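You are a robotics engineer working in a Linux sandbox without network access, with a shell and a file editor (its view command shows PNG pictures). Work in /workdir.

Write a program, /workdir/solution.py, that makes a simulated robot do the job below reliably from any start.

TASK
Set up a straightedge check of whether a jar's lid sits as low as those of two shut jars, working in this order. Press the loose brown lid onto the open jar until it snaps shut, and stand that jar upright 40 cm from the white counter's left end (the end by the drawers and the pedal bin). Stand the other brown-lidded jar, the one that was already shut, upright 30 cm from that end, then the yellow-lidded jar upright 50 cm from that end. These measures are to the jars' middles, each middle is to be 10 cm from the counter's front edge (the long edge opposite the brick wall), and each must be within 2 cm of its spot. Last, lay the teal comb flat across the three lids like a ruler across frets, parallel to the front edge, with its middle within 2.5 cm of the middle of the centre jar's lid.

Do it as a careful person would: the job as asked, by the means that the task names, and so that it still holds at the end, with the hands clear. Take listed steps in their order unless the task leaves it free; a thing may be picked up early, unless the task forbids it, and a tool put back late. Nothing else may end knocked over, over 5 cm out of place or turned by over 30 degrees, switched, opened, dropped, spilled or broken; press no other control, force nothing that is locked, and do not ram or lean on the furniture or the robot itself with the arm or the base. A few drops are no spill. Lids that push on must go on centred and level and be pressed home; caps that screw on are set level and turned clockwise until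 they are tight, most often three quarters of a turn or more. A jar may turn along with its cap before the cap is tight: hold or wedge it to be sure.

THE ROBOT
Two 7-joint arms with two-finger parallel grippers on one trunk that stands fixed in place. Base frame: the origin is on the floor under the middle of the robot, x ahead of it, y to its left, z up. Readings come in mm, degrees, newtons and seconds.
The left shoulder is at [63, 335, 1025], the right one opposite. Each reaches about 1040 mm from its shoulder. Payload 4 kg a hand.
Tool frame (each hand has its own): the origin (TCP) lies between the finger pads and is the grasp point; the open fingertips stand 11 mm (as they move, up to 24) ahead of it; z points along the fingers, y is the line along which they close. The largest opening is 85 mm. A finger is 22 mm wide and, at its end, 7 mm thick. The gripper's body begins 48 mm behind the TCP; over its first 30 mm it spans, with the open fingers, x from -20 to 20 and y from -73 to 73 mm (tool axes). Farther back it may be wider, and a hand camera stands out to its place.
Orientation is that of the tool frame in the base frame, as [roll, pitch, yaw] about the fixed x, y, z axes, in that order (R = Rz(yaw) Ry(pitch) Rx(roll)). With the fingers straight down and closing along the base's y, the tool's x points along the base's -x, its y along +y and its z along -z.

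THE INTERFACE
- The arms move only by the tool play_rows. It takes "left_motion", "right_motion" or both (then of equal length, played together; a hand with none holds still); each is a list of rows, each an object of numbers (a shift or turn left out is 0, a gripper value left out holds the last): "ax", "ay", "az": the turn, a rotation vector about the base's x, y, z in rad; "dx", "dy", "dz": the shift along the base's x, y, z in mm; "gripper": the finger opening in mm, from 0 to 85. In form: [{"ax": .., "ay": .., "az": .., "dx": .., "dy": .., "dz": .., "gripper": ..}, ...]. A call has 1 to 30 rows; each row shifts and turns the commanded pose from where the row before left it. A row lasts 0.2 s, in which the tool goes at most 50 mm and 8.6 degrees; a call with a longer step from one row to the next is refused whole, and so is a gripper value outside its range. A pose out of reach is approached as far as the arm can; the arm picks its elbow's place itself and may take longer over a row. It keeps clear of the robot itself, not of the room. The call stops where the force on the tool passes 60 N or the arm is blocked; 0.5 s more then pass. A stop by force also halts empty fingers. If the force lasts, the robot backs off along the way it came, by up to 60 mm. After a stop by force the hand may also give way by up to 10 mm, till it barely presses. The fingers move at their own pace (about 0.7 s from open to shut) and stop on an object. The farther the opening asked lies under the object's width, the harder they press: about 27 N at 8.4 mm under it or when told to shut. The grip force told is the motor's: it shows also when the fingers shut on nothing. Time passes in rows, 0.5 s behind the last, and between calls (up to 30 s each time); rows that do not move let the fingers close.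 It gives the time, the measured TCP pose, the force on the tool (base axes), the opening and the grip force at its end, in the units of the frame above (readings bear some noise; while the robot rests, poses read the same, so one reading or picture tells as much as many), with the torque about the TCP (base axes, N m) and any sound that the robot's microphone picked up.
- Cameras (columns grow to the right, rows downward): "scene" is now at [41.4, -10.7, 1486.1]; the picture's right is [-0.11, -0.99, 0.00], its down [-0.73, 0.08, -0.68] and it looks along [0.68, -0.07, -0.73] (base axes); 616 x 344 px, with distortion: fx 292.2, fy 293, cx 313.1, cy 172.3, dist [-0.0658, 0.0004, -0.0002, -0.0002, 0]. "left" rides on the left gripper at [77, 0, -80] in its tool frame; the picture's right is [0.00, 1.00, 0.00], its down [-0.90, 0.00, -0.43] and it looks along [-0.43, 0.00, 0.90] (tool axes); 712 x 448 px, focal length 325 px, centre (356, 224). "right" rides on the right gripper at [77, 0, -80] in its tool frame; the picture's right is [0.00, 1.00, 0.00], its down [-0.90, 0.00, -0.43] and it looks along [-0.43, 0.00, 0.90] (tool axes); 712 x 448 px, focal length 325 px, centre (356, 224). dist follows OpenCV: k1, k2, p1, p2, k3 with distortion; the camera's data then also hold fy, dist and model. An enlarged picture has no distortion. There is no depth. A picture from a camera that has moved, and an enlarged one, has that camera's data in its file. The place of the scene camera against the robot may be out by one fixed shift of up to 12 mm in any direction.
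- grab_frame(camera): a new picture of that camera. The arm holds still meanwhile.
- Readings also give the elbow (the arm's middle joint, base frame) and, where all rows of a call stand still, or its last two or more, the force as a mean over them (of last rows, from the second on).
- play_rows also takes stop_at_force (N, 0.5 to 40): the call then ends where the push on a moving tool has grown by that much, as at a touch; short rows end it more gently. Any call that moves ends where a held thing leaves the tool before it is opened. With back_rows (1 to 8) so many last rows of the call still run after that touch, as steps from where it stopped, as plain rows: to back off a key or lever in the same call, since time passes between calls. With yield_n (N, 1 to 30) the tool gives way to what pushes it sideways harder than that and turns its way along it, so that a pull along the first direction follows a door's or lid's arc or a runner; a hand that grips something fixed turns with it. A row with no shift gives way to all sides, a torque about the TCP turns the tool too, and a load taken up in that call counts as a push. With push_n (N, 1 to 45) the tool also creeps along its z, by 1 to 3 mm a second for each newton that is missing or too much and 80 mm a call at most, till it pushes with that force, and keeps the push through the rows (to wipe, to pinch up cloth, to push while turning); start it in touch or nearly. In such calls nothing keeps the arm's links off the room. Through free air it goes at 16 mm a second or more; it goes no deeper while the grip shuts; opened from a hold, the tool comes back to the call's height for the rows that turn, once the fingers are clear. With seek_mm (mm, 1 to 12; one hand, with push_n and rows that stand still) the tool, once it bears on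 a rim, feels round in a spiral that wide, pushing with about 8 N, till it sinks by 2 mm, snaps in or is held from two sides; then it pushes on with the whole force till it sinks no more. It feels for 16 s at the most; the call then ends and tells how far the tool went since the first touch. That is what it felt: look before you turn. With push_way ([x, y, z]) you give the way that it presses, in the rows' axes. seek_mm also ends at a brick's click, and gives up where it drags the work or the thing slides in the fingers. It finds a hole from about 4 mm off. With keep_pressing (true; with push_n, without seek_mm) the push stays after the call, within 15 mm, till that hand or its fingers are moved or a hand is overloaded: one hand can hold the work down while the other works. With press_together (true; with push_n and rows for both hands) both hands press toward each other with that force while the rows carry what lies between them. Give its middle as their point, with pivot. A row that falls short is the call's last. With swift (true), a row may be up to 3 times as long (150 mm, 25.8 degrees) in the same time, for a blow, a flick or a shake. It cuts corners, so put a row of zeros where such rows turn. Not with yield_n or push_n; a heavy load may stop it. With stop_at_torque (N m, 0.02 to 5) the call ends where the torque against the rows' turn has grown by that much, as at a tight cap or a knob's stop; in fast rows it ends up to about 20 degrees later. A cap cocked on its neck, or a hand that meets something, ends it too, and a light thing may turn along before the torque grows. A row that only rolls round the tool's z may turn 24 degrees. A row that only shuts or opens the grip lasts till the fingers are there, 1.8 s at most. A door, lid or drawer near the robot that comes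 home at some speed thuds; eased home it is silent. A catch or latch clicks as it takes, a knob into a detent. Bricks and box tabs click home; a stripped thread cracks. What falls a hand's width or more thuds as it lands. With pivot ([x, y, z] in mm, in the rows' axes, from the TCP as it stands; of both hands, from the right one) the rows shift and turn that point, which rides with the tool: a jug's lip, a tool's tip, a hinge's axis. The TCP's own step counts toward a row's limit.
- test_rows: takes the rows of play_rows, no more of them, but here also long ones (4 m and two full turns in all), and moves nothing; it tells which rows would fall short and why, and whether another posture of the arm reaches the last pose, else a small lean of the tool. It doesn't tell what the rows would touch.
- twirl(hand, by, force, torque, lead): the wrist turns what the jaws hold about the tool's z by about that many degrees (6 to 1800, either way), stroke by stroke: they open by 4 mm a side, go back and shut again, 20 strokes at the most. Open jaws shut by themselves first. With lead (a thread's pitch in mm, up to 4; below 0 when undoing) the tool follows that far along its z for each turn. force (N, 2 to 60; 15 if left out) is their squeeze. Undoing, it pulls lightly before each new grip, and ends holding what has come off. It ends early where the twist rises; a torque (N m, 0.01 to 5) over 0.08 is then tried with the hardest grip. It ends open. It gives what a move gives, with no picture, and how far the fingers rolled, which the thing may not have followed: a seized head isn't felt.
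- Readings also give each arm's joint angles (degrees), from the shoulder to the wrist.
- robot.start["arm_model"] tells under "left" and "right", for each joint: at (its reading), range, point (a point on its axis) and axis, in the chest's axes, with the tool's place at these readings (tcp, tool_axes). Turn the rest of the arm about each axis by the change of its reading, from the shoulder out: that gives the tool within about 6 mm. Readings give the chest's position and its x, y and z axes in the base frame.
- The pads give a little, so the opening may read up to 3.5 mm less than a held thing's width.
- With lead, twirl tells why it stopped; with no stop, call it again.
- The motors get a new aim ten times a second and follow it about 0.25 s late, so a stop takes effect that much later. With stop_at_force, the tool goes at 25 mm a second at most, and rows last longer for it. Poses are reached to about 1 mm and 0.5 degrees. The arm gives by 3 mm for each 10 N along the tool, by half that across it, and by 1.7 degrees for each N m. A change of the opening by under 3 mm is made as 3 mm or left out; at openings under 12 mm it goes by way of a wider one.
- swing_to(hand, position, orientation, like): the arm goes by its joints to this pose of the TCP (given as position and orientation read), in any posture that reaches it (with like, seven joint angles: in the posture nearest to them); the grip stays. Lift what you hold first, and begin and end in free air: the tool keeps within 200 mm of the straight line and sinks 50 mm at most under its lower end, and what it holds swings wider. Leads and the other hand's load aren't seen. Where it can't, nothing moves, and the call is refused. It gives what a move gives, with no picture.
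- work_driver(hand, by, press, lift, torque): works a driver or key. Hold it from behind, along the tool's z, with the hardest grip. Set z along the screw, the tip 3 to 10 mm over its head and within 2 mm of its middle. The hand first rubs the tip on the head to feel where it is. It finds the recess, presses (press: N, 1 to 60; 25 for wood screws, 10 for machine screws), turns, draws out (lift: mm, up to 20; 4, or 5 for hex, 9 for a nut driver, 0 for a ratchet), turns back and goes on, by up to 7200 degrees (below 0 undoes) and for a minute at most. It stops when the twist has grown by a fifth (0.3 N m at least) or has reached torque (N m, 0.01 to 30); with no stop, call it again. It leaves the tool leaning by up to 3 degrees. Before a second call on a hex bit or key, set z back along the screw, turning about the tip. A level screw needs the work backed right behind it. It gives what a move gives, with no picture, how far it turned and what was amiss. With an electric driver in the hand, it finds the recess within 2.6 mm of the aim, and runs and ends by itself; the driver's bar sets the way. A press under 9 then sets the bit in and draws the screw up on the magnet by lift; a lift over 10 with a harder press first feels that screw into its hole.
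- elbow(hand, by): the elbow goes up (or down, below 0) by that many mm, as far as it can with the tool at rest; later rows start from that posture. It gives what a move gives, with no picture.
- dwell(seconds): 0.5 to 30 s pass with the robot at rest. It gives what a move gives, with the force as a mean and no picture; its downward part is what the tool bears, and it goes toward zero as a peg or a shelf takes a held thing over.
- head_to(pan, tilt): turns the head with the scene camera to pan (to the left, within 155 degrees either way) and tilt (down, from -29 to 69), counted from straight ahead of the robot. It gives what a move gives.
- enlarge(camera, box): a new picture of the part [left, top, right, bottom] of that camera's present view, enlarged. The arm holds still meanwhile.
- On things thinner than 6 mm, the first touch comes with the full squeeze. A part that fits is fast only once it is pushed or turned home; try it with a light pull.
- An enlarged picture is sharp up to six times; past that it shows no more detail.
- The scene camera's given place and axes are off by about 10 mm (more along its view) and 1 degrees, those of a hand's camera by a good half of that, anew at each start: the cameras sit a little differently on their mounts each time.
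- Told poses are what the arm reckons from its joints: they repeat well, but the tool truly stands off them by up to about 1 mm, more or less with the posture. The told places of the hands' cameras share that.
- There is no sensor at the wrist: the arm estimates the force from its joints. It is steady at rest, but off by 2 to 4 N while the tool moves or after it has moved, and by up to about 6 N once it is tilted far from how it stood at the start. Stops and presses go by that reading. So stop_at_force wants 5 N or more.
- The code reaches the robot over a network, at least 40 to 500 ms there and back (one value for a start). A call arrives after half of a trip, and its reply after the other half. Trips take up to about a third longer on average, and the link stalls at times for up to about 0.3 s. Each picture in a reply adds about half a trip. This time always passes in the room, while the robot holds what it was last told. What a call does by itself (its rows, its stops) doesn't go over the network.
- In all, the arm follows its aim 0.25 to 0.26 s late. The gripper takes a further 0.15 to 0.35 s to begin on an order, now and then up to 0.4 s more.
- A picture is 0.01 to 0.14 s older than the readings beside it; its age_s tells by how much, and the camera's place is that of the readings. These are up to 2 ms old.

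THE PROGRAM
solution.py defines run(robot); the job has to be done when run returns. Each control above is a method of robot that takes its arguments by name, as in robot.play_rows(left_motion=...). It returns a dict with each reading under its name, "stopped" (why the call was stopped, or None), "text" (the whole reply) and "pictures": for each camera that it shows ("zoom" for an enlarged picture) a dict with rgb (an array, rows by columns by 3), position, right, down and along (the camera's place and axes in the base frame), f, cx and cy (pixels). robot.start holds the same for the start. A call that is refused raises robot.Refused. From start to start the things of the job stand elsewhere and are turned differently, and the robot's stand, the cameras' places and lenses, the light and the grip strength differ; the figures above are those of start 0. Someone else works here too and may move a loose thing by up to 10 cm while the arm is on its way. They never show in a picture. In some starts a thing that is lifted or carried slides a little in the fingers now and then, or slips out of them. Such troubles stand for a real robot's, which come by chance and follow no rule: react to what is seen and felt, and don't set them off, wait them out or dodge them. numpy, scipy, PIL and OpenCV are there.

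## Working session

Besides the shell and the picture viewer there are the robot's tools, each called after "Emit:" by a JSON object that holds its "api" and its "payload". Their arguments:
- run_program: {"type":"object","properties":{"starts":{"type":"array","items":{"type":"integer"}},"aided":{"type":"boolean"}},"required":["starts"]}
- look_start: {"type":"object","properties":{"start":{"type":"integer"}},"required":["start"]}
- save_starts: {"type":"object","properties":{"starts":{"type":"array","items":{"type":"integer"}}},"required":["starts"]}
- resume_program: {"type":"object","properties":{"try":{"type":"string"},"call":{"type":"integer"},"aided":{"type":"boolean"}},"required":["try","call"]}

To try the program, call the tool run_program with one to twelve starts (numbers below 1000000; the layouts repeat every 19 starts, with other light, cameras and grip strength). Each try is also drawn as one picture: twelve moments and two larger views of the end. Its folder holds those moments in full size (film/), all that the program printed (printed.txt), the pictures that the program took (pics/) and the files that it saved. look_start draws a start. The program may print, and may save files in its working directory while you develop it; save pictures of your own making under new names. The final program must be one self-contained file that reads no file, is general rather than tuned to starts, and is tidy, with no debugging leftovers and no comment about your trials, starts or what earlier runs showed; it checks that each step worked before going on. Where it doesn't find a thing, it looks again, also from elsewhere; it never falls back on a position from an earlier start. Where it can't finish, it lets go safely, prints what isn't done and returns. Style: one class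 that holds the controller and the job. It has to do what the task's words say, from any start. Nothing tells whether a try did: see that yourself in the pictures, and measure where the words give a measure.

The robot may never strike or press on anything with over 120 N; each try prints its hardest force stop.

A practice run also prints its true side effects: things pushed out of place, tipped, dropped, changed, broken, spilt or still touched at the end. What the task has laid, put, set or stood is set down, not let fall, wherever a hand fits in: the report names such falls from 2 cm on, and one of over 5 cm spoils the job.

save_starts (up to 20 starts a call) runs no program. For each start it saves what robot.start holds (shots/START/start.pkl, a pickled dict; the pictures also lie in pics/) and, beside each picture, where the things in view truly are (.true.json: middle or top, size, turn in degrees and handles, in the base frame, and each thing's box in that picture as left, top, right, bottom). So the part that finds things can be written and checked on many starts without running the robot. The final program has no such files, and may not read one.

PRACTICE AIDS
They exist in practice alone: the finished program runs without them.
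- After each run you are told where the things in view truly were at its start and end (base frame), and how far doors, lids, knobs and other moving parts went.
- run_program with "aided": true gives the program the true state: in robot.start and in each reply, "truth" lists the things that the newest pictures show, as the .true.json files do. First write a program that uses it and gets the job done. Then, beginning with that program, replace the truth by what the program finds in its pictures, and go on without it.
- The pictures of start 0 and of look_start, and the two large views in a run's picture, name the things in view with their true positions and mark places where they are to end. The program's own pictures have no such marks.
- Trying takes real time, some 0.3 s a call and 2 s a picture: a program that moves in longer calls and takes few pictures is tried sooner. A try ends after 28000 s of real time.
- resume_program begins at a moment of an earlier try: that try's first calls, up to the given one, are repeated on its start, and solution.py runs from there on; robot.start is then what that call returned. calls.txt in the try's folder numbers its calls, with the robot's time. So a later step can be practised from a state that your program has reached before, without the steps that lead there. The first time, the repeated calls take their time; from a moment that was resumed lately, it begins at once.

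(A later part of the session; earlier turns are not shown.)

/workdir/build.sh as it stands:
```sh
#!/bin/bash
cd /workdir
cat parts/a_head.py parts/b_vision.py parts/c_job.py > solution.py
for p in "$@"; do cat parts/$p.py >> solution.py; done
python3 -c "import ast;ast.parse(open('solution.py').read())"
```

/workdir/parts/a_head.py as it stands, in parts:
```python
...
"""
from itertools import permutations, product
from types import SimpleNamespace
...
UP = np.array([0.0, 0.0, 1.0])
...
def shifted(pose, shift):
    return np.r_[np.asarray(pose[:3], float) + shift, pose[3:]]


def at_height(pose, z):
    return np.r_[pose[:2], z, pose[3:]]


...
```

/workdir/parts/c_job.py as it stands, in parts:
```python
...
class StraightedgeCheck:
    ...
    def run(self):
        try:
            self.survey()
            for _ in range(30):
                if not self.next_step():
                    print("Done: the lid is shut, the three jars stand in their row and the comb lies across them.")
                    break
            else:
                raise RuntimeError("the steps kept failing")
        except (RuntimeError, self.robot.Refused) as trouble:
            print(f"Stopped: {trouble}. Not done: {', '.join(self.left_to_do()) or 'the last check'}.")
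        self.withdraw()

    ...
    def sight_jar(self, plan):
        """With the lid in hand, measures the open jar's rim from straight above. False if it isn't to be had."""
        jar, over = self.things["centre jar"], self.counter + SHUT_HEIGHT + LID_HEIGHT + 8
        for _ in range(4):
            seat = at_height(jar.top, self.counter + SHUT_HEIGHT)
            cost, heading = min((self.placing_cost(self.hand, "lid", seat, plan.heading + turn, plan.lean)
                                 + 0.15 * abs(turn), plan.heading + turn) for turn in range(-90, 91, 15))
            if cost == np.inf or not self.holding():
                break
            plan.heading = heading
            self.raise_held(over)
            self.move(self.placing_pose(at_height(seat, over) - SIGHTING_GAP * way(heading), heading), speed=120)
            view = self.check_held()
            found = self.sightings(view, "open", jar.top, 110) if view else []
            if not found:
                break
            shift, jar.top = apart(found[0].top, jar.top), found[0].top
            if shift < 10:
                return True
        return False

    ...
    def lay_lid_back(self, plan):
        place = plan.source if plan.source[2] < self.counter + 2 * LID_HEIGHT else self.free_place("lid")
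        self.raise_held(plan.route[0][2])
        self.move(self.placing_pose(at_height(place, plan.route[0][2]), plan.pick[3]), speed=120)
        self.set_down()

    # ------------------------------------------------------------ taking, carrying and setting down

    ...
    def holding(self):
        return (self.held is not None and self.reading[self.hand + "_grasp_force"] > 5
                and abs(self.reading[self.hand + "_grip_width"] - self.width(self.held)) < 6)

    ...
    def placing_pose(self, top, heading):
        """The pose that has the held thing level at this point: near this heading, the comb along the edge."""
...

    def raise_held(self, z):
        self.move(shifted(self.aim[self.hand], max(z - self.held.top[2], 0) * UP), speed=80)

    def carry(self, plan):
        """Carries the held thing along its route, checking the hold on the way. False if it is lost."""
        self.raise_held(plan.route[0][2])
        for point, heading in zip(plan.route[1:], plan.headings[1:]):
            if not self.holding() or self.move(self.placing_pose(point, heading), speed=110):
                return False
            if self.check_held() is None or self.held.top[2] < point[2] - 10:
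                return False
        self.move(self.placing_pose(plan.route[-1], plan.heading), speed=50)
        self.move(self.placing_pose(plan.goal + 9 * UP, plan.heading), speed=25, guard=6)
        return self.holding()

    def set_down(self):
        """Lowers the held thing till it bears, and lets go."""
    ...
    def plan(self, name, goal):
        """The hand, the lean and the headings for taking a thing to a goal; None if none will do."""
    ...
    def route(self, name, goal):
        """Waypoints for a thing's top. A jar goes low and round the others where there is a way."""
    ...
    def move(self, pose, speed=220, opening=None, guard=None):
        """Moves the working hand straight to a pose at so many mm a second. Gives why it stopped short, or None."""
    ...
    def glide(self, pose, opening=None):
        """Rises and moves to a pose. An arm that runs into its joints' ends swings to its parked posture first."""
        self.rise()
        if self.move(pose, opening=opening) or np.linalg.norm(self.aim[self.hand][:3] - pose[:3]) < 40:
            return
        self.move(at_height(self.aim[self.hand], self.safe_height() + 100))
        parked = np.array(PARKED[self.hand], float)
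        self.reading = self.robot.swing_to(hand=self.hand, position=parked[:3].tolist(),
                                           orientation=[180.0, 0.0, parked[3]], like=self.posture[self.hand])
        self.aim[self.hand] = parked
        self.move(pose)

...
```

```bash
cd /workdir; sed -n '/^Shutting/,/^Standing the yellow/p' runs/018_start30/printed.txt | grep -v PIC | cut -c1-230
```

```text
Shutting the open jar.
  plan lid ('left', 8, -45, -45, 0, [[333.0, 120.0, 976.0], [423.0, 55.0, 976.0]])
   t=62.0 l [331.9, 120.2, 1006.0, -44.9, 8.1, 0.3] Fz=0.0 w=85.3 g=0.1    
  seen: centre err(1.1 0.7 0.5) | lid err(0.7 0.1 1.0)
   t=63.5 l [331.4, 120.4, 1005.4, -44.9, 8.0, 0.1] Fz=-0.1 w=85.3 g=0.0    
   t=68.2 l [331.8, 120.0, 912.4, -44.8, 8.0, 0.1] Fz=2.3 w=85.3 g=0.1 {'stop_at_force': 6} stopped in row 20 (left hand): the force on the tool changed by as much as was asked; the   
   t=69.0 l [331.8, 120.1, 917.5, -44.9, 8.1, 0.1] Fz=1.1 w=85.3 g=0.1    
  resight True  [332.9 119.9 910. ] sl 0.0 err(0.9 -0.1 1.0)
   t=70.4 l [331.8, 120.4, 917.5, -44.9, 8.0, 0.1] Fz=1.5 w=72.0 g=31.5    
   t=71.4 l [331.3, 120.9, 935.4, -44.8, 8.0, 0.1] Fz=-0.8 w=72.0 g=31.8    
  held:  [332.4 119.6 928.1] sl 0.0 err(0.4 -0.4 0.1) change [ 0.3 -0.6  0.2]
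   t=73.1 l [331.7, 120.4, 978.6, -44.8, 8.0, 0.1] Fz=0.6 w=60.3 g=0.2  stopped in row 3 (left hand): the held thing left the tool; the commanded pose is now the   
   t=74.3 l [378.0, 99.7, 977.7, -44.8, 7.9, 0.1] Fz=0.8 w=60.3 g=0.1    
  held: LOST
  jar False  [423.1  54.7 949.5] sl 0.0 err(1.1 0.7 0.5)
   t=75.7 l [377.8, 99.7, 977.9, -44.8, 8.0, 0.1] Fz=0.6 w=85.3 g=0.0    
   t=76.7 l [378.1, 100.1, 1005.7, -44.9, 8.1, 0.1] Fz=0.0 w=85.3 g=0.1    
   t=77.9 l [313.3, 134.8, 1066.5, -38.8, 22.1, 0.3] Fz=0.1 w=85.3 g=0.0    
  seen: centre err(-0.5 1.5 0.5) | lid err(0.3 0.4 1.0)
   t=80.6 l [401.6, 70.6, 1066.1, -37.9, 22.3, 0.3] Fz=-1.1 w=85.3 g=0.0    
  seen: centre err(1.4 1.2 0.5) | lid err(0.3 0.1 1.0)
Shutting the open jar.
  plan lid ('right', 0, 60, 60, 0, [[319.0, 132.0, 976.0], [423.0, 55.0, 976.0]])
   t=85.0 l [280.0, 459.8, 1150.0, -20.1, 0.2, 0.0] Fz=1.4 w=85.3 g=0.0    
   t=89.2 r [318.9, 130.4, 1007.6, 60.1, -0.1, 0.1] Fz=-0.7 w=85.3 g=0.1    
  seen: centre err(0.1 1.0 0.5) | lid err(-0.3 0.3 1.0)
   t=91.7 r [317.8, 130.5, 1007.6, 60.1, -0.1, 0.1] Fz=-1.3 w=85.3 g=0.0    
   t=96.6 r [318.3, 131.2, 910.9, 60.1, -0.1, 0.0] Fz=1.5 w=85.3 g=0.9 {'stop_at_force': 6} stopped in row 20 (right hand): the force on the tool changed by as much as was asked; the  
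   t=97.4 r [318.3, 131.1, 916.3, 60.0, -0.1, 0.0] Fz=-0.1 w=85.3 g=0.0    
  resight True  [318.8 131.8 910. ] sl 0.0 err(-0.2 -0.2 1.0)
   t=99.0 r [318.3, 131.2, 916.3, 60.0, -0.1, 0.1] Fz=0.2 w=71.5 g=31.5    
   t=100.0 r [318.4, 130.9, 934.4, 60.1, -0.1, 0.1] Fz=0.5 w=71.5 g=31.9    
  held:  [319.7 131.  928. ] sl 0.0 err(-0.3 -1.0 0.0) change [ 0.9 -0.5 -0.1]
   t=101.4 r [317.5, 130.8, 977.4, 60.1, -0.1, 0.1] Fz=0.1 w=71.5 g=31.7    
   t=103.5 r [389.7, 0.5, 977.1, 60.1, -0.3, -0.2] Fz=0.9 w=71.5 g=31.6    
  held:  [3.911e+02 3.000e-01 9.704e+02] sl 0.4 err(0.1 -0.7 0.4) change [ 0.1 -0.2 -0.3]
  jar True  [422.1  54.3 949.5] sl 0.0 err(0.1 0.3 0.5)
   t=105.3 r [419.8, 53.7, 977.0, 60.1, -0.5, -0.1] Fz=-1.3 w=71.5 g=31.6    
  held:  [421.2  54.  970.5] sl 0.4 err(0.2 -0.0 0.5) change [0.1 0.5 0.1]
   t=106.5 r [411.8, 45.7, 977.4, 60.5, 12.4, -3.0] Fz=1.1 w=71.5 g=32.0    
   t=107.9 r [412.6, 45.3, 967.7, 60.4, 12.3, -3.0] Fz=0.8 w=71.5 g=32.1 {'stop_at_force': 12}   
   t=109.7 r [419.5, 53.0, 967.4, 60.4, 12.3, -3.0] Fz=-0.6 w=71.5 g=32.1 {'stop_at_force': 12}   
   t=112.7 r [423.9, 59.2, 961.4, 60.2, -0.2, -0.1] Fz=0.6 w=71.5 g=31.7 {'stop_at_force': 12}   
   t=114.3 r [424.2, 59.3, 961.2, 60.2, -0.2, -0.1] Fz=2.4 w=71.5 g=31.7 {'stop_at_force': 7} stopped in row 5 (right hand): the force on the tool changed by as much as was asked; the   
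   t=115.3 r [424.2, 59.6, 960.9, 60.2, -0.0, -0.1] Fz=11.4 w=71.5 g=32.0    
   t=116.1 r [424.0, 59.2, 959.7, 60.2, 0.1, 0.0] Fz=15.0 w=71.5 g=32.2   snap 
   t=116.9 r [424.0, 59.3, 959.6, 60.1, 0.2, -0.1] Fz=19.7 w=71.5 g=31.4    
   t=117.9 r [424.1, 59.4, 959.7, 60.2, -0.0, -0.1] Fz=3.9 w=71.5 g=31.4    
   t=119.2 r [424.1, 59.3, 959.7, 60.2, -0.1, -0.1] Fz=1.9 w=71.5 g=31.6 {'stop_at_force': 6} stopped in row 4 (right hand): the force on the tool changed by as much as was asked; the   
   t=120.4 r [424.1, 59.3, 959.7, 60.2, -0.1, -0.1] Fz=1.0 w=85.3 g=0.0    
   t=121.4 r [424.2, 58.3, 1006.1, 60.2, -0.0, -0.1] Fz=-0.4 w=85.3 g=0.0    
   t=123.2 r [408.4, 40.9, 1066.1, 47.5, 21.7, -0.2] Fz=0.6 w=85.3 g=0.1    
  seen: lid err(0.6 0.6 0.5) | comb err(0.6 -0.1 0.5 yaw 0.0)
Standing the centre jar.
  plan centre jar ('right', 0, 30, 30, 0, [[426.0, 60.0, 972.0], [531.0, -107.0, 972.0]])
   t=125.6 r [425.2, 60.0, 1005.8, 30.3, -0.1, -0.4] Fz=2.1 w=85.3 g=0.0    
  seen: centre err(0.7 0.5 0.5)
   t=126.7 r [426.0, 59.5, 1005.7, 30.4, -0.1, -0.4] Fz=-0.2 w=85.3 g=0.1    
   t=129.5 r [425.7, 59.1, 950.5, 30.3, -0.1, -0.4] Fz=1.4 w=85.3 g=0.0 {'stop_at_force': 6}   
  resight True  [425.5  59.3 953.5] sl 0.0 err(0.5 0.3 0.5)
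   t=131.1 r [425.9, 59.1, 951.2, 30.3, -0.1, -0.4] Fz=3.6 w=70.8 g=30.0    
   t=132.1 r [426.0, 59.3, 969.0, 30.4, -0.1, -0.4] Fz=-1.0 w=70.8 g=30.2    
  held:  [426.   57.9 970.9] sl 0.0 err(-0.0 -0.1 -0.1) change [ 0.2 -1.3 -0.4]
   t=133.1 r [426.1, 59.1, 968.9, 30.3, -0.1, -0.4] Fz=-1.0 w=70.8 g=30.3    
   t=135.5 r [530.8, -107.1, 969.8, 30.3, -0.4, -0.5] Fz=0.0 w=70.8 g=29.9    
  held:  [ 531.3 -108.6  972.2] sl 0.3 err(0.3 -0.6 0.2) change [ 0.5 -0.1  0.5]
   t=136.5 r [531.0, -106.6, 969.7, 30.2, -0.4, -0.7] Fz=-0.8 w=70.8 g=30.4    
   t=137.5 r [530.6, -106.4, 960.7, 30.2, -0.4, -0.7] Fz=0.6 w=70.8 g=29.6 {'stop_at_force': 6}   
   t=139.6 r [531.1, -106.0, 951.4, 30.2, -0.3, -0.6] Fz=2.2 w=70.8 g=30.1 {'stop_at_force': 6} stopped in row 7 (right hand): the force on the tool changed by as much as was asked; the   
   t=140.8 r [531.1, -106.0, 951.4, 30.2, -0.3, -0.6] Fz=2.0 w=85.3 g=0.0    
   t=142.0 r [530.6, -105.9, 1005.2, 30.3, -0.3, -0.6] Fz=-1.4 w=85.3 g=0.1    
   t=143.4 r [508.5, -118.9, 1065.5, 25.8, 21.6, -0.1] Fz=0.3 w=85.3 g=0.1    
  seen: brown  err(1.5 0.8 0.5) | centre err(0.7 0.3 0.5) | comb err(0.9 0.2 0.5 yaw 0.1)
Standing the brown jar.
  plan brown jar ('right', 0, 0, 0, 0, [[631.0, -261.0, 972.0], [625.0, -89.0, 972.0], [566.0, -10.0, 972.0], [460.0, -37.0, 972.0]])
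   t=146.1 r [629.7, -261.3, 1004.6, 0.2, -0.3, -0.2] Fz=-0.4 w=85.3 g=0.0    
  seen: brown  err(1.1 1.0 0.5)
   t=147.2 r [629.5, -261.4, 1005.1, 0.2, -0.1, -0.4] Fz=0.1 w=85.3 g=0.0    
   t=150.0 r [629.6, -261.6, 950.1, 0.2, -0.1, -0.4] Fz=2.2 w=85.3 g=0.0 {'stop_at_force': 6}   
  resight True  [ 629.9 -261.6  953.5] sl 0.0 err(0.9 0.4 0.5)
   t=151.4 r [629.4, -261.3, 951.0, 0.2, -0.1, -0.3] Fz=3.6 w=71.5 g=32.3    
   t=152.4 r [630.1, -260.7, 970.3, 0.2, -0.0, -0.2] Fz=6.1 w=66.8 g=5.1    
  held:  [ 630.6 -260.7  972.8] sl 0.1 err(-3.4 3.3 19.8) change [0. 0. 0.]
   t=153.5 r [630.2, -259.7, 972.0, 0.3, 0.1, -0.2] Fz=-0.3 w=60.3 g=0.6  stopped in row 1 (right hand): the held thing left the tool; the commanded pose is now the  
   t=154.7 r [630.2, -259.7, 972.0, 0.3, 0.2, -0.2] Fz=-0.7 w=85.3 g=0.0    
   t=155.7 r [629.7, -259.4, 1005.9, 0.3, 0.2, -0.1] Fz=1.0 w=85.3 g=0.1    
   t=157.1 r [606.1, -262.9, 1065.2, 7.7, 22.1, -0.5] Fz=1.3 w=85.3 g=0.1    
  seen: brown  err(1.0 0.8 0.5) | yellow err(1.2 1.2 0.5)
Standing the brown jar.
  plan brown jar ('right', 0, 0, 0, 0, [[635.0, -263.0, 972.0], [627.0, -89.0, 972.0], [566.0, -10.0, 972.0], [460.0, -37.0, 972.0]])
   t=159.6 r [635.1, -263.0, 1004.7, 0.1, -0.0, -0.1] Fz=0.7 w=85.3 g=0.0    
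  seen: brown  err(1.0 0.8 0.5)
   t=160.9 r [635.1, -263.5, 1005.4, 0.1, 0.1, -0.1] Fz=0.9 w=85.3 g=0.1    
   t=163.7 r [635.3, -263.2, 950.2, 0.1, -0.0, -0.1] Fz=0.3 w=85.3 g=0.1 {'stop_at_force': 6}   
  resight True  [ 634.7 -263.5  953.5] sl 0.0 err(0.7 0.5 0.5)
   t=165.1 r [635.2, -263.3, 950.6, 0.1, 0.1, -0.1] Fz=2.8 w=71.5 g=31.9    
   t=166.1 r [635.0, -263.5, 968.5, 0.1, 0.1, -0.1] Fz=-1.9 w=71.5 g=31.7    
  held:  [ 634.5 -263.6  971.5] sl 0.0 err(0.5 0.4 0.5) change [ 0.  -0.1  0.1]
   t=167.1 r [634.9, -263.0, 968.4, 0.1, 0.1, -0.1] Fz=-2.5 w=71.5 g=32.5    
   t=169.5 r [628.2, -102.7, 971.9, 0.1, 0.1, -0.5] Fz=2.4 w=60.3 g=0.1  stopped in row 8 (right hand): the held thing left the tool; the commanded pose is now the  
   t=170.7 r [628.2, -103.0, 971.9, 0.1, 0.1, -0.4] Fz=1.4 w=85.3 g=0.1    
   t=171.7 r [627.5, -103.5, 1005.5, 0.1, 0.2, -0.4] Fz=1.1 w=85.3 g=0.0    
   t=173.5 r [604.5, -113.2, 1066.6, 22.5, 22.0, -0.6] Fz=2.2 w=85.3 g=0.0    
  seen: brown  err(0.4 0.3 0.5) | centre err(0.5 0.2 0.5) | comb err(0.5 0.3 0.5 yaw 0.2) | yellow err(1.0 0.9 0.5)
Standing the brown jar.
  plan brown jar ('right', 0, 0, 0, 0, [[628.0, -118.0, 972.0], [634.0, -43.0, 972.0], [516.0, 14.0, 972.0], [460.0, -37.0, 972.0]])
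   t=176.2 r [628.0, -118.6, 1005.2, 0.1, -0.0, -0.2] Fz=0.7 w=85.3 g=0.1    
  seen: brown  err(0.4 0.0 0.5) | centre err(0.8 -0.1 0.5) | comb err(0.5 -0.0 0.5 yaw 0.1)
   t=177.4 r [628.0, -118.7, 1005.2, 0.1, 0.1, -0.3] Fz=0.7 w=85.3 g=0.1    
   t=180.2 r [628.6, -118.8, 950.6, 0.1, -0.0, -0.3] Fz=0.1 w=85.3 g=0.1 {'stop_at_force': 6}   
  resight True  [ 627.9 -118.1  953.5] sl 0.0 err(-0.1 -0.1 0.5)
   t=181.8 r [628.5, -118.7, 950.7, 0.1, -0.0, -0.3] Fz=0.6 w=71.3 g=31.8    
   t=182.9 r [628.2, -118.8, 968.3, 0.1, 0.1, -0.3] Fz=-0.9 w=71.3 g=31.8    
  held:  [ 628.  -119.9  971. ] sl 0.1 err(-0.0 0.1 -0.0) change [ 0.4 -1.1 -0.1]
   t=183.9 r [628.1, -118.8, 968.2, 0.1, -0.0, -0.3] Fz=-2.2 w=71.3 g=31.9    
   t=185.3 r [633.5, -43.1, 967.9, 0.1, -0.0, -0.4] Fz=-0.8 w=71.3 g=32.5    
  held:  [632.9 -44.  971.2] sl 0.1 err(-0.1 0.0 0.2) change [-0.4  0.2  0.6]
   t=187.3 r [516.6, 13.9, 968.7, 0.1, 0.2, -0.4] Fz=-0.2 w=71.3 g=31.4    
  held:  [516.1  13.  971. ] sl 0.2 err(0.1 -0.0 0.0) change [ 0.1 -0.1 -1. ]
   t=188.9 r [460.6, -37.8, 969.0, 0.1, 0.1, -0.3] Fz=-1.4 w=71.3 g=31.9    
  held:  [460.3 -38.6 972.2] sl 0.1 err(0.3 0.4 0.2) change [0.3 0.1 0.9]
   t=190.0 r [460.6, -36.6, 967.7, 0.1, -0.0, -0.4] Fz=-1.3 w=71.3 g=31.9    
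   t=191.0 r [460.8, -37.0, 959.0, 0.1, -0.0, -0.3] Fz=-0.3 w=71.3 g=31.8 {'stop_at_force': 6}   
   t=193.1 r [460.3, -37.0, 950.3, 0.1, -0.0, -0.3] Fz=1.9 w=71.3 g=31.9 {'stop_at_force': 6} stopped in row 7 (right hand): the force on the tool changed by as much as was asked; the   
   t=194.1 r [460.4, -37.0, 950.3, 0.1, -0.0, -0.3] Fz=1.6 w=85.3 g=0.1    
   t=195.3 r [460.7, -37.2, 1005.1, 0.1, -0.0, -0.3] Fz=0.8 w=85.3 g=0.0    
   t=197.5 r [440.0, -53.0, 1066.5, 36.9, 22.2, -0.5] Fz=0.7 w=85.3 g=0.0    
  seen: brown  err(0.0 0.5 0.5) | centre err(0.5 0.0 0.5) | comb err(0.9 0.2 0.5 yaw 0.2)
Standing the yellow jar.
```

```bash
cd /workdir; sed -n '/^Standing the brown/,/^Standing the yellow/p' runs/018_start31/printed.txt | grep -v PIC | cut -c1-230 | head -24;  sed -n '/^Laying the comb/,$p' runs/018_start33/printed.txt | grep -v PIC | cut -c1-230 | head -24
```

```text
Standing the brown jar.
  plan brown jar ('right', 0, 0, 0, 0, [[666.0, -226.0, 971.0], [660.0, -53.0, 971.0], [600.0, 25.0, 971.0], [495.0, -2.0, 971.0]])
   t=125.8 l [278.2, 460.7, 1149.9, -20.1, 0.3, -0.2] Fz=1.6 w=84.7 g=0.1    
   t=128.7 r [667.4, -225.7, 1005.3, 0.1, 0.1, -0.2] Fz=0.0 w=85.0 g=0.1    
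  seen: brown  err(0.9 0.1 -0.2)
   t=129.9 r [666.9, -226.0, 1005.8, 0.2, 0.2, -0.1] Fz=-0.7 w=85.0 g=0.0    
   t=132.9 r [666.7, -226.9, 950.6, 0.2, 0.2, -0.2] Fz=-0.5 w=85.0 g=0.0 {'stop_at_force': 6}   
  resight True  [ 665.7 -226.   952.8] sl 0.0 err(0.7 -0.0 -0.2)
   t=134.7 r [667.0, -226.7, 951.4, 0.2, 0.2, -0.1] Fz=0.2 w=71.8 g=24.8    
   t=135.9 r [667.5, -226.5, 968.7, 0.2, 0.2, -0.2] Fz=-2.7 w=71.8 g=24.4    
  held:  [ 666.  -226.9  969.7] sl 0.1 err(1.0 0.1 -0.3) change [-0.3 -0.4 -0.4]
   t=137.1 r [667.4, -226.5, 969.1, 0.2, 0.2, -0.2] Fz=-2.5 w=71.8 g=25.1    
   t=138.6 r [664.8, -126.8, 971.6, 0.2, 0.2, -0.2] Fz=1.7 w=60.5 g=0.1  stopped in row 5 (right hand): the held thing left the tool; the commanded pose is now the  
   t=139.9 r [664.7, -126.9, 971.4, 0.2, 0.2, -0.1] Fz=-0.3 w=85.0 g=0.1    
   t=141.0 r [665.0, -126.8, 1004.0, 0.2, 0.2, -0.1] Fz=-1.2 w=85.0 g=0.1    
   t=142.8 r [639.8, -135.5, 1065.0, 19.3, 21.9, -0.2] Fz=-1.4 w=85.0 g=0.1    
  seen: brown  err(0.6 0.2 -0.2) | yellow err(0.1 0.6 -0.2)
Standing the brown jar.
  plan brown jar ('right', 4, 30, 30, 0, [[666.0, -146.0, 971.0], [645.0, 3.0, 971.0], [611.0, 32.0, 971.0], [495.0, -2.0, 971.0]])
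   t=145.2 r [666.2, -145.7, 1004.4, 30.1, 4.1, 0.1] Fz=0.4 w=85.0 g=0.1    
  seen: brown  err(1.3 0.2 -0.2)
   t=146.5 r [666.7, -145.7, 1004.7, 30.1, 4.1, 0.1] Fz=0.2 w=85.0 g=0.0    
   t=149.5 r [666.3, -145.2, 949.3, 30.1, 4.1, 0.1] Fz=1.3 w=85.0 g=0.0 {'stop_at_force': 6}   
  resight True  [ 666.2 -145.9  952.8] sl 0.0 err(1.2 0.1 -0.2)
Laying the comb.
  plan comb ('left', 8, -45, -45, 0, [[644.0, 7.0, 970.0], [569.0, -74.0, 970.0]])
   t=181.9 r [280.1, -460.2, 1149.5, 19.8, -0.3, 0.0] Fz=-0.6 w=85.1 g=0.2    
   t=185.5 l [644.0, 9.9, 1005.1, -44.6, 7.9, 0.1] Fz=0.4 w=52.8 g=0.0    
  seen: comb err(0.5 -0.3 0.3 yaw 0.2) | centre err(-0.2 -2.1 0.3)
   t=187.6 l [642.6, 11.1, 1006.3, -45.0, 7.9, 0.1] Fz=0.9 w=52.8 g=0.1    
   t=192.3 l [642.4, 11.6, 921.9, -44.5, 7.8, 0.1] Fz=1.2 w=52.8 g=0.1 {'stop_at_force': 6} stopped in row 18 (left hand): the force on the tool changed by as much as was asked; the   
   t=193.2 l [642.3, 11.4, 922.9, -44.5, 7.9, 0.1] Fz=-0.1 w=52.8 g=0.0    
  resight True  [643.4   8.6 904.3] sl 0.0 err(0.4 -0.4 0.3 yaw 0.1)
   t=195.0 l [642.4, 11.3, 924.2, -44.5, 8.0, 0.1] Fz=2.1 w=40.1 g=42.4    
   t=196.0 l [642.5, 11.4, 941.5, -44.5, 7.9, 0.1] Fz=-0.6 w=40.1 g=43.2    
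  held:  [643.9   9.2 921.6] sl 0.1 err(0.9 -0.8 0.6 yaw 0.2) change [-0.5 -0.4  0. ]
   t=197.8 l [642.3, 11.7, 989.7, -44.5, 7.9, 0.1] Fz=-1.8 w=40.1 g=0.1    
   t=199.1 l [642.4, 11.8, 990.1, -44.5, 7.9, 0.1] Fz=-1.2 w=53.2 g=0.0    
   t=200.0 l [642.1, 11.8, 1005.6, -44.5, 7.9, 0.1] Fz=0.4 w=53.2 g=0.1    
   t=201.6 l [622.0, 21.1, 1065.8, -29.0, 22.0, 0.0] Fz=1.3 w=85.1 g=0.0    
  seen: comb err(1.3 -0.4 0.3 yaw 0.6) | yellow err(1.6 -2.1 0.3)
Laying the comb.
  plan comb ('left', 8, -43, -45, 0, [[642.0, 9.0, 970.0], [568.0, -74.0, 970.0]])
   t=203.8 l [640.3, 11.2, 1005.0, -43.1, 8.0, 0.1] Fz=0.2 w=53.2 g=0.1    
  seen: comb err(0.7 -0.5 0.3 yaw 0.5) | centre err(0.0 -1.9 0.3)
   t=205.2 l [639.9, 10.9, 1005.5, -43.5, 8.1, 0.1] Fz=-0.5 w=53.2 g=0.0    
   t=209.7 l [639.4, 10.8, 922.0, -43.6, 8.0, 0.1] Fz=1.3 w=53.2 g=0.0 {'stop_at_force': 6} stopped in row 18 (left hand): the force on the tool changed by as much as was asked; the   
   t=210.6 l [639.6, 10.9, 923.0, -43.5, 8.1, 0.1] Fz=-0.3 w=53.2 g=0.1    
```

```bash
cd /workdir; python3 - <<'EOF'
p='parts/c_job.py'
t=open(p).read()
def rep(old,new):
    global t
    assert t.count(old)==1,(t.count(old),old); t=t.replace(old,new)
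rep('''            if cost == np.inf or not self.holding():
                break
            plan.heading = heading
            self.raise_held(over)
            self.move(''','''            if cost == np.inf or not self.raise_held(over):
                break
            plan.heading = heading
            self.move(''')
rep('''    def raise_held(self, z):
        self.move(shifted(self.aim[self.hand], max(z - self.held.top[2], 0) * UP), speed=80)
''','''    def raise_held(self, z):
        """Brings the held thing's top up to this height. False if the thing is lost."""
        if self.holding():
            self.move(shifted(self.aim[self.hand], max(z - self.held.top[2], 0) * UP), speed=80)
        return self.holding()
''')
rep('''        self.raise_held(plan.route[0][2])
        self.move(self.placing_pose(at_height(place, plan.route[0][2]), plan.pick[3]), speed=120)
        self.set_down()
''','''        if self.raise_held(plan.route[0][2]):
            self.move(self.placing_pose(at_height(place, plan.route[0][2]), plan.pick[3]), speed=120)
        self.set_down()
''')
rep('''        self.raise_held(plan.route[0][2])
        for point, heading in zip(plan.route[1:], plan.headings[1:]):
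            if not self.holding() or self.move(self.placing_pose(point, heading), speed=110):
                return False
''','''        if not self.raise_held(plan.route[0][2]):
            return False
        for point, heading in zip(plan.route[1:], plan.headings[1:]):
            if self.move(self.placing_pose(point, heading), speed=110):
                return False
''')
rep('''        self.move(self.placing_pose(plan.route[-1], plan.heading), speed=50)
        self.move(self.placing_pose(plan.goal + 9 * UP, plan.heading), speed=25, guard=6)
        return self.holding()
''','''        self.move(self.placing_pose(plan.route[-1], plan.heading), speed=50)
        if self.holding():
            self.move(self.placing_pose(plan.goal + 9 * UP, plan.heading), speed=25, guard=6)
        return self.holding()
''')
rep('''        self.reading = self.robot.swing_to(hand=self.hand, position=parked[:3].tolist(),
                                           orientation=[180.0, 0.0, parked[3]], like=self.posture[self.hand])
        self.aim[self.hand] = parked
''','''        with suppress(self.robot.Refused):
            self.reading = self.robot.swing_to(hand=self.hand, position=parked[:3].tolist(),
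                                               orientation=[180.0, 0.0, parked[3]], like=self.posture[self.hand])
            self.aim[self.hand] = parked
''')
rep("except (RuntimeError, self.robot.Refused) as trouble:","except (RuntimeError, ValueError, cv2.error, self.robot.Refused) as trouble:")
open(p,'w').write(t)
p='parts/a_head.py'
t=open(p).read()
rep("from itertools import","from contextlib import suppress\nfrom itertools import")
open(p,'w').write(t)
EOF
./build.sh; awk 'length>120{print FILENAME": "FNR": "length}' solution.py; python3 - <<'EOF'
import ast,re
src=open('/workdir/solution.py').read()
tree=ast.parse(src)
names=[n.name for n in ast.walk(tree) if isinstance(n,ast.FunctionDef)]+[t.id for n in tree.body if isinstance(n,ast.Assign) for x in n.targets for t in ast.walk(x) if isinstance(t,ast.Name)]+[a.name for n in tree.body if isinstance(n,ast.ImportFrom) for a in n.names]
print([n for n in names if len(re.findall(r'\b'+n+r'\b',src))<2])
EOF
wc solution.py; md5sum solution.py
```

```text
['__init__']
 1304  7863 68191 solution.py
892764b36af99876abab05016ea8734e  solution.py
```

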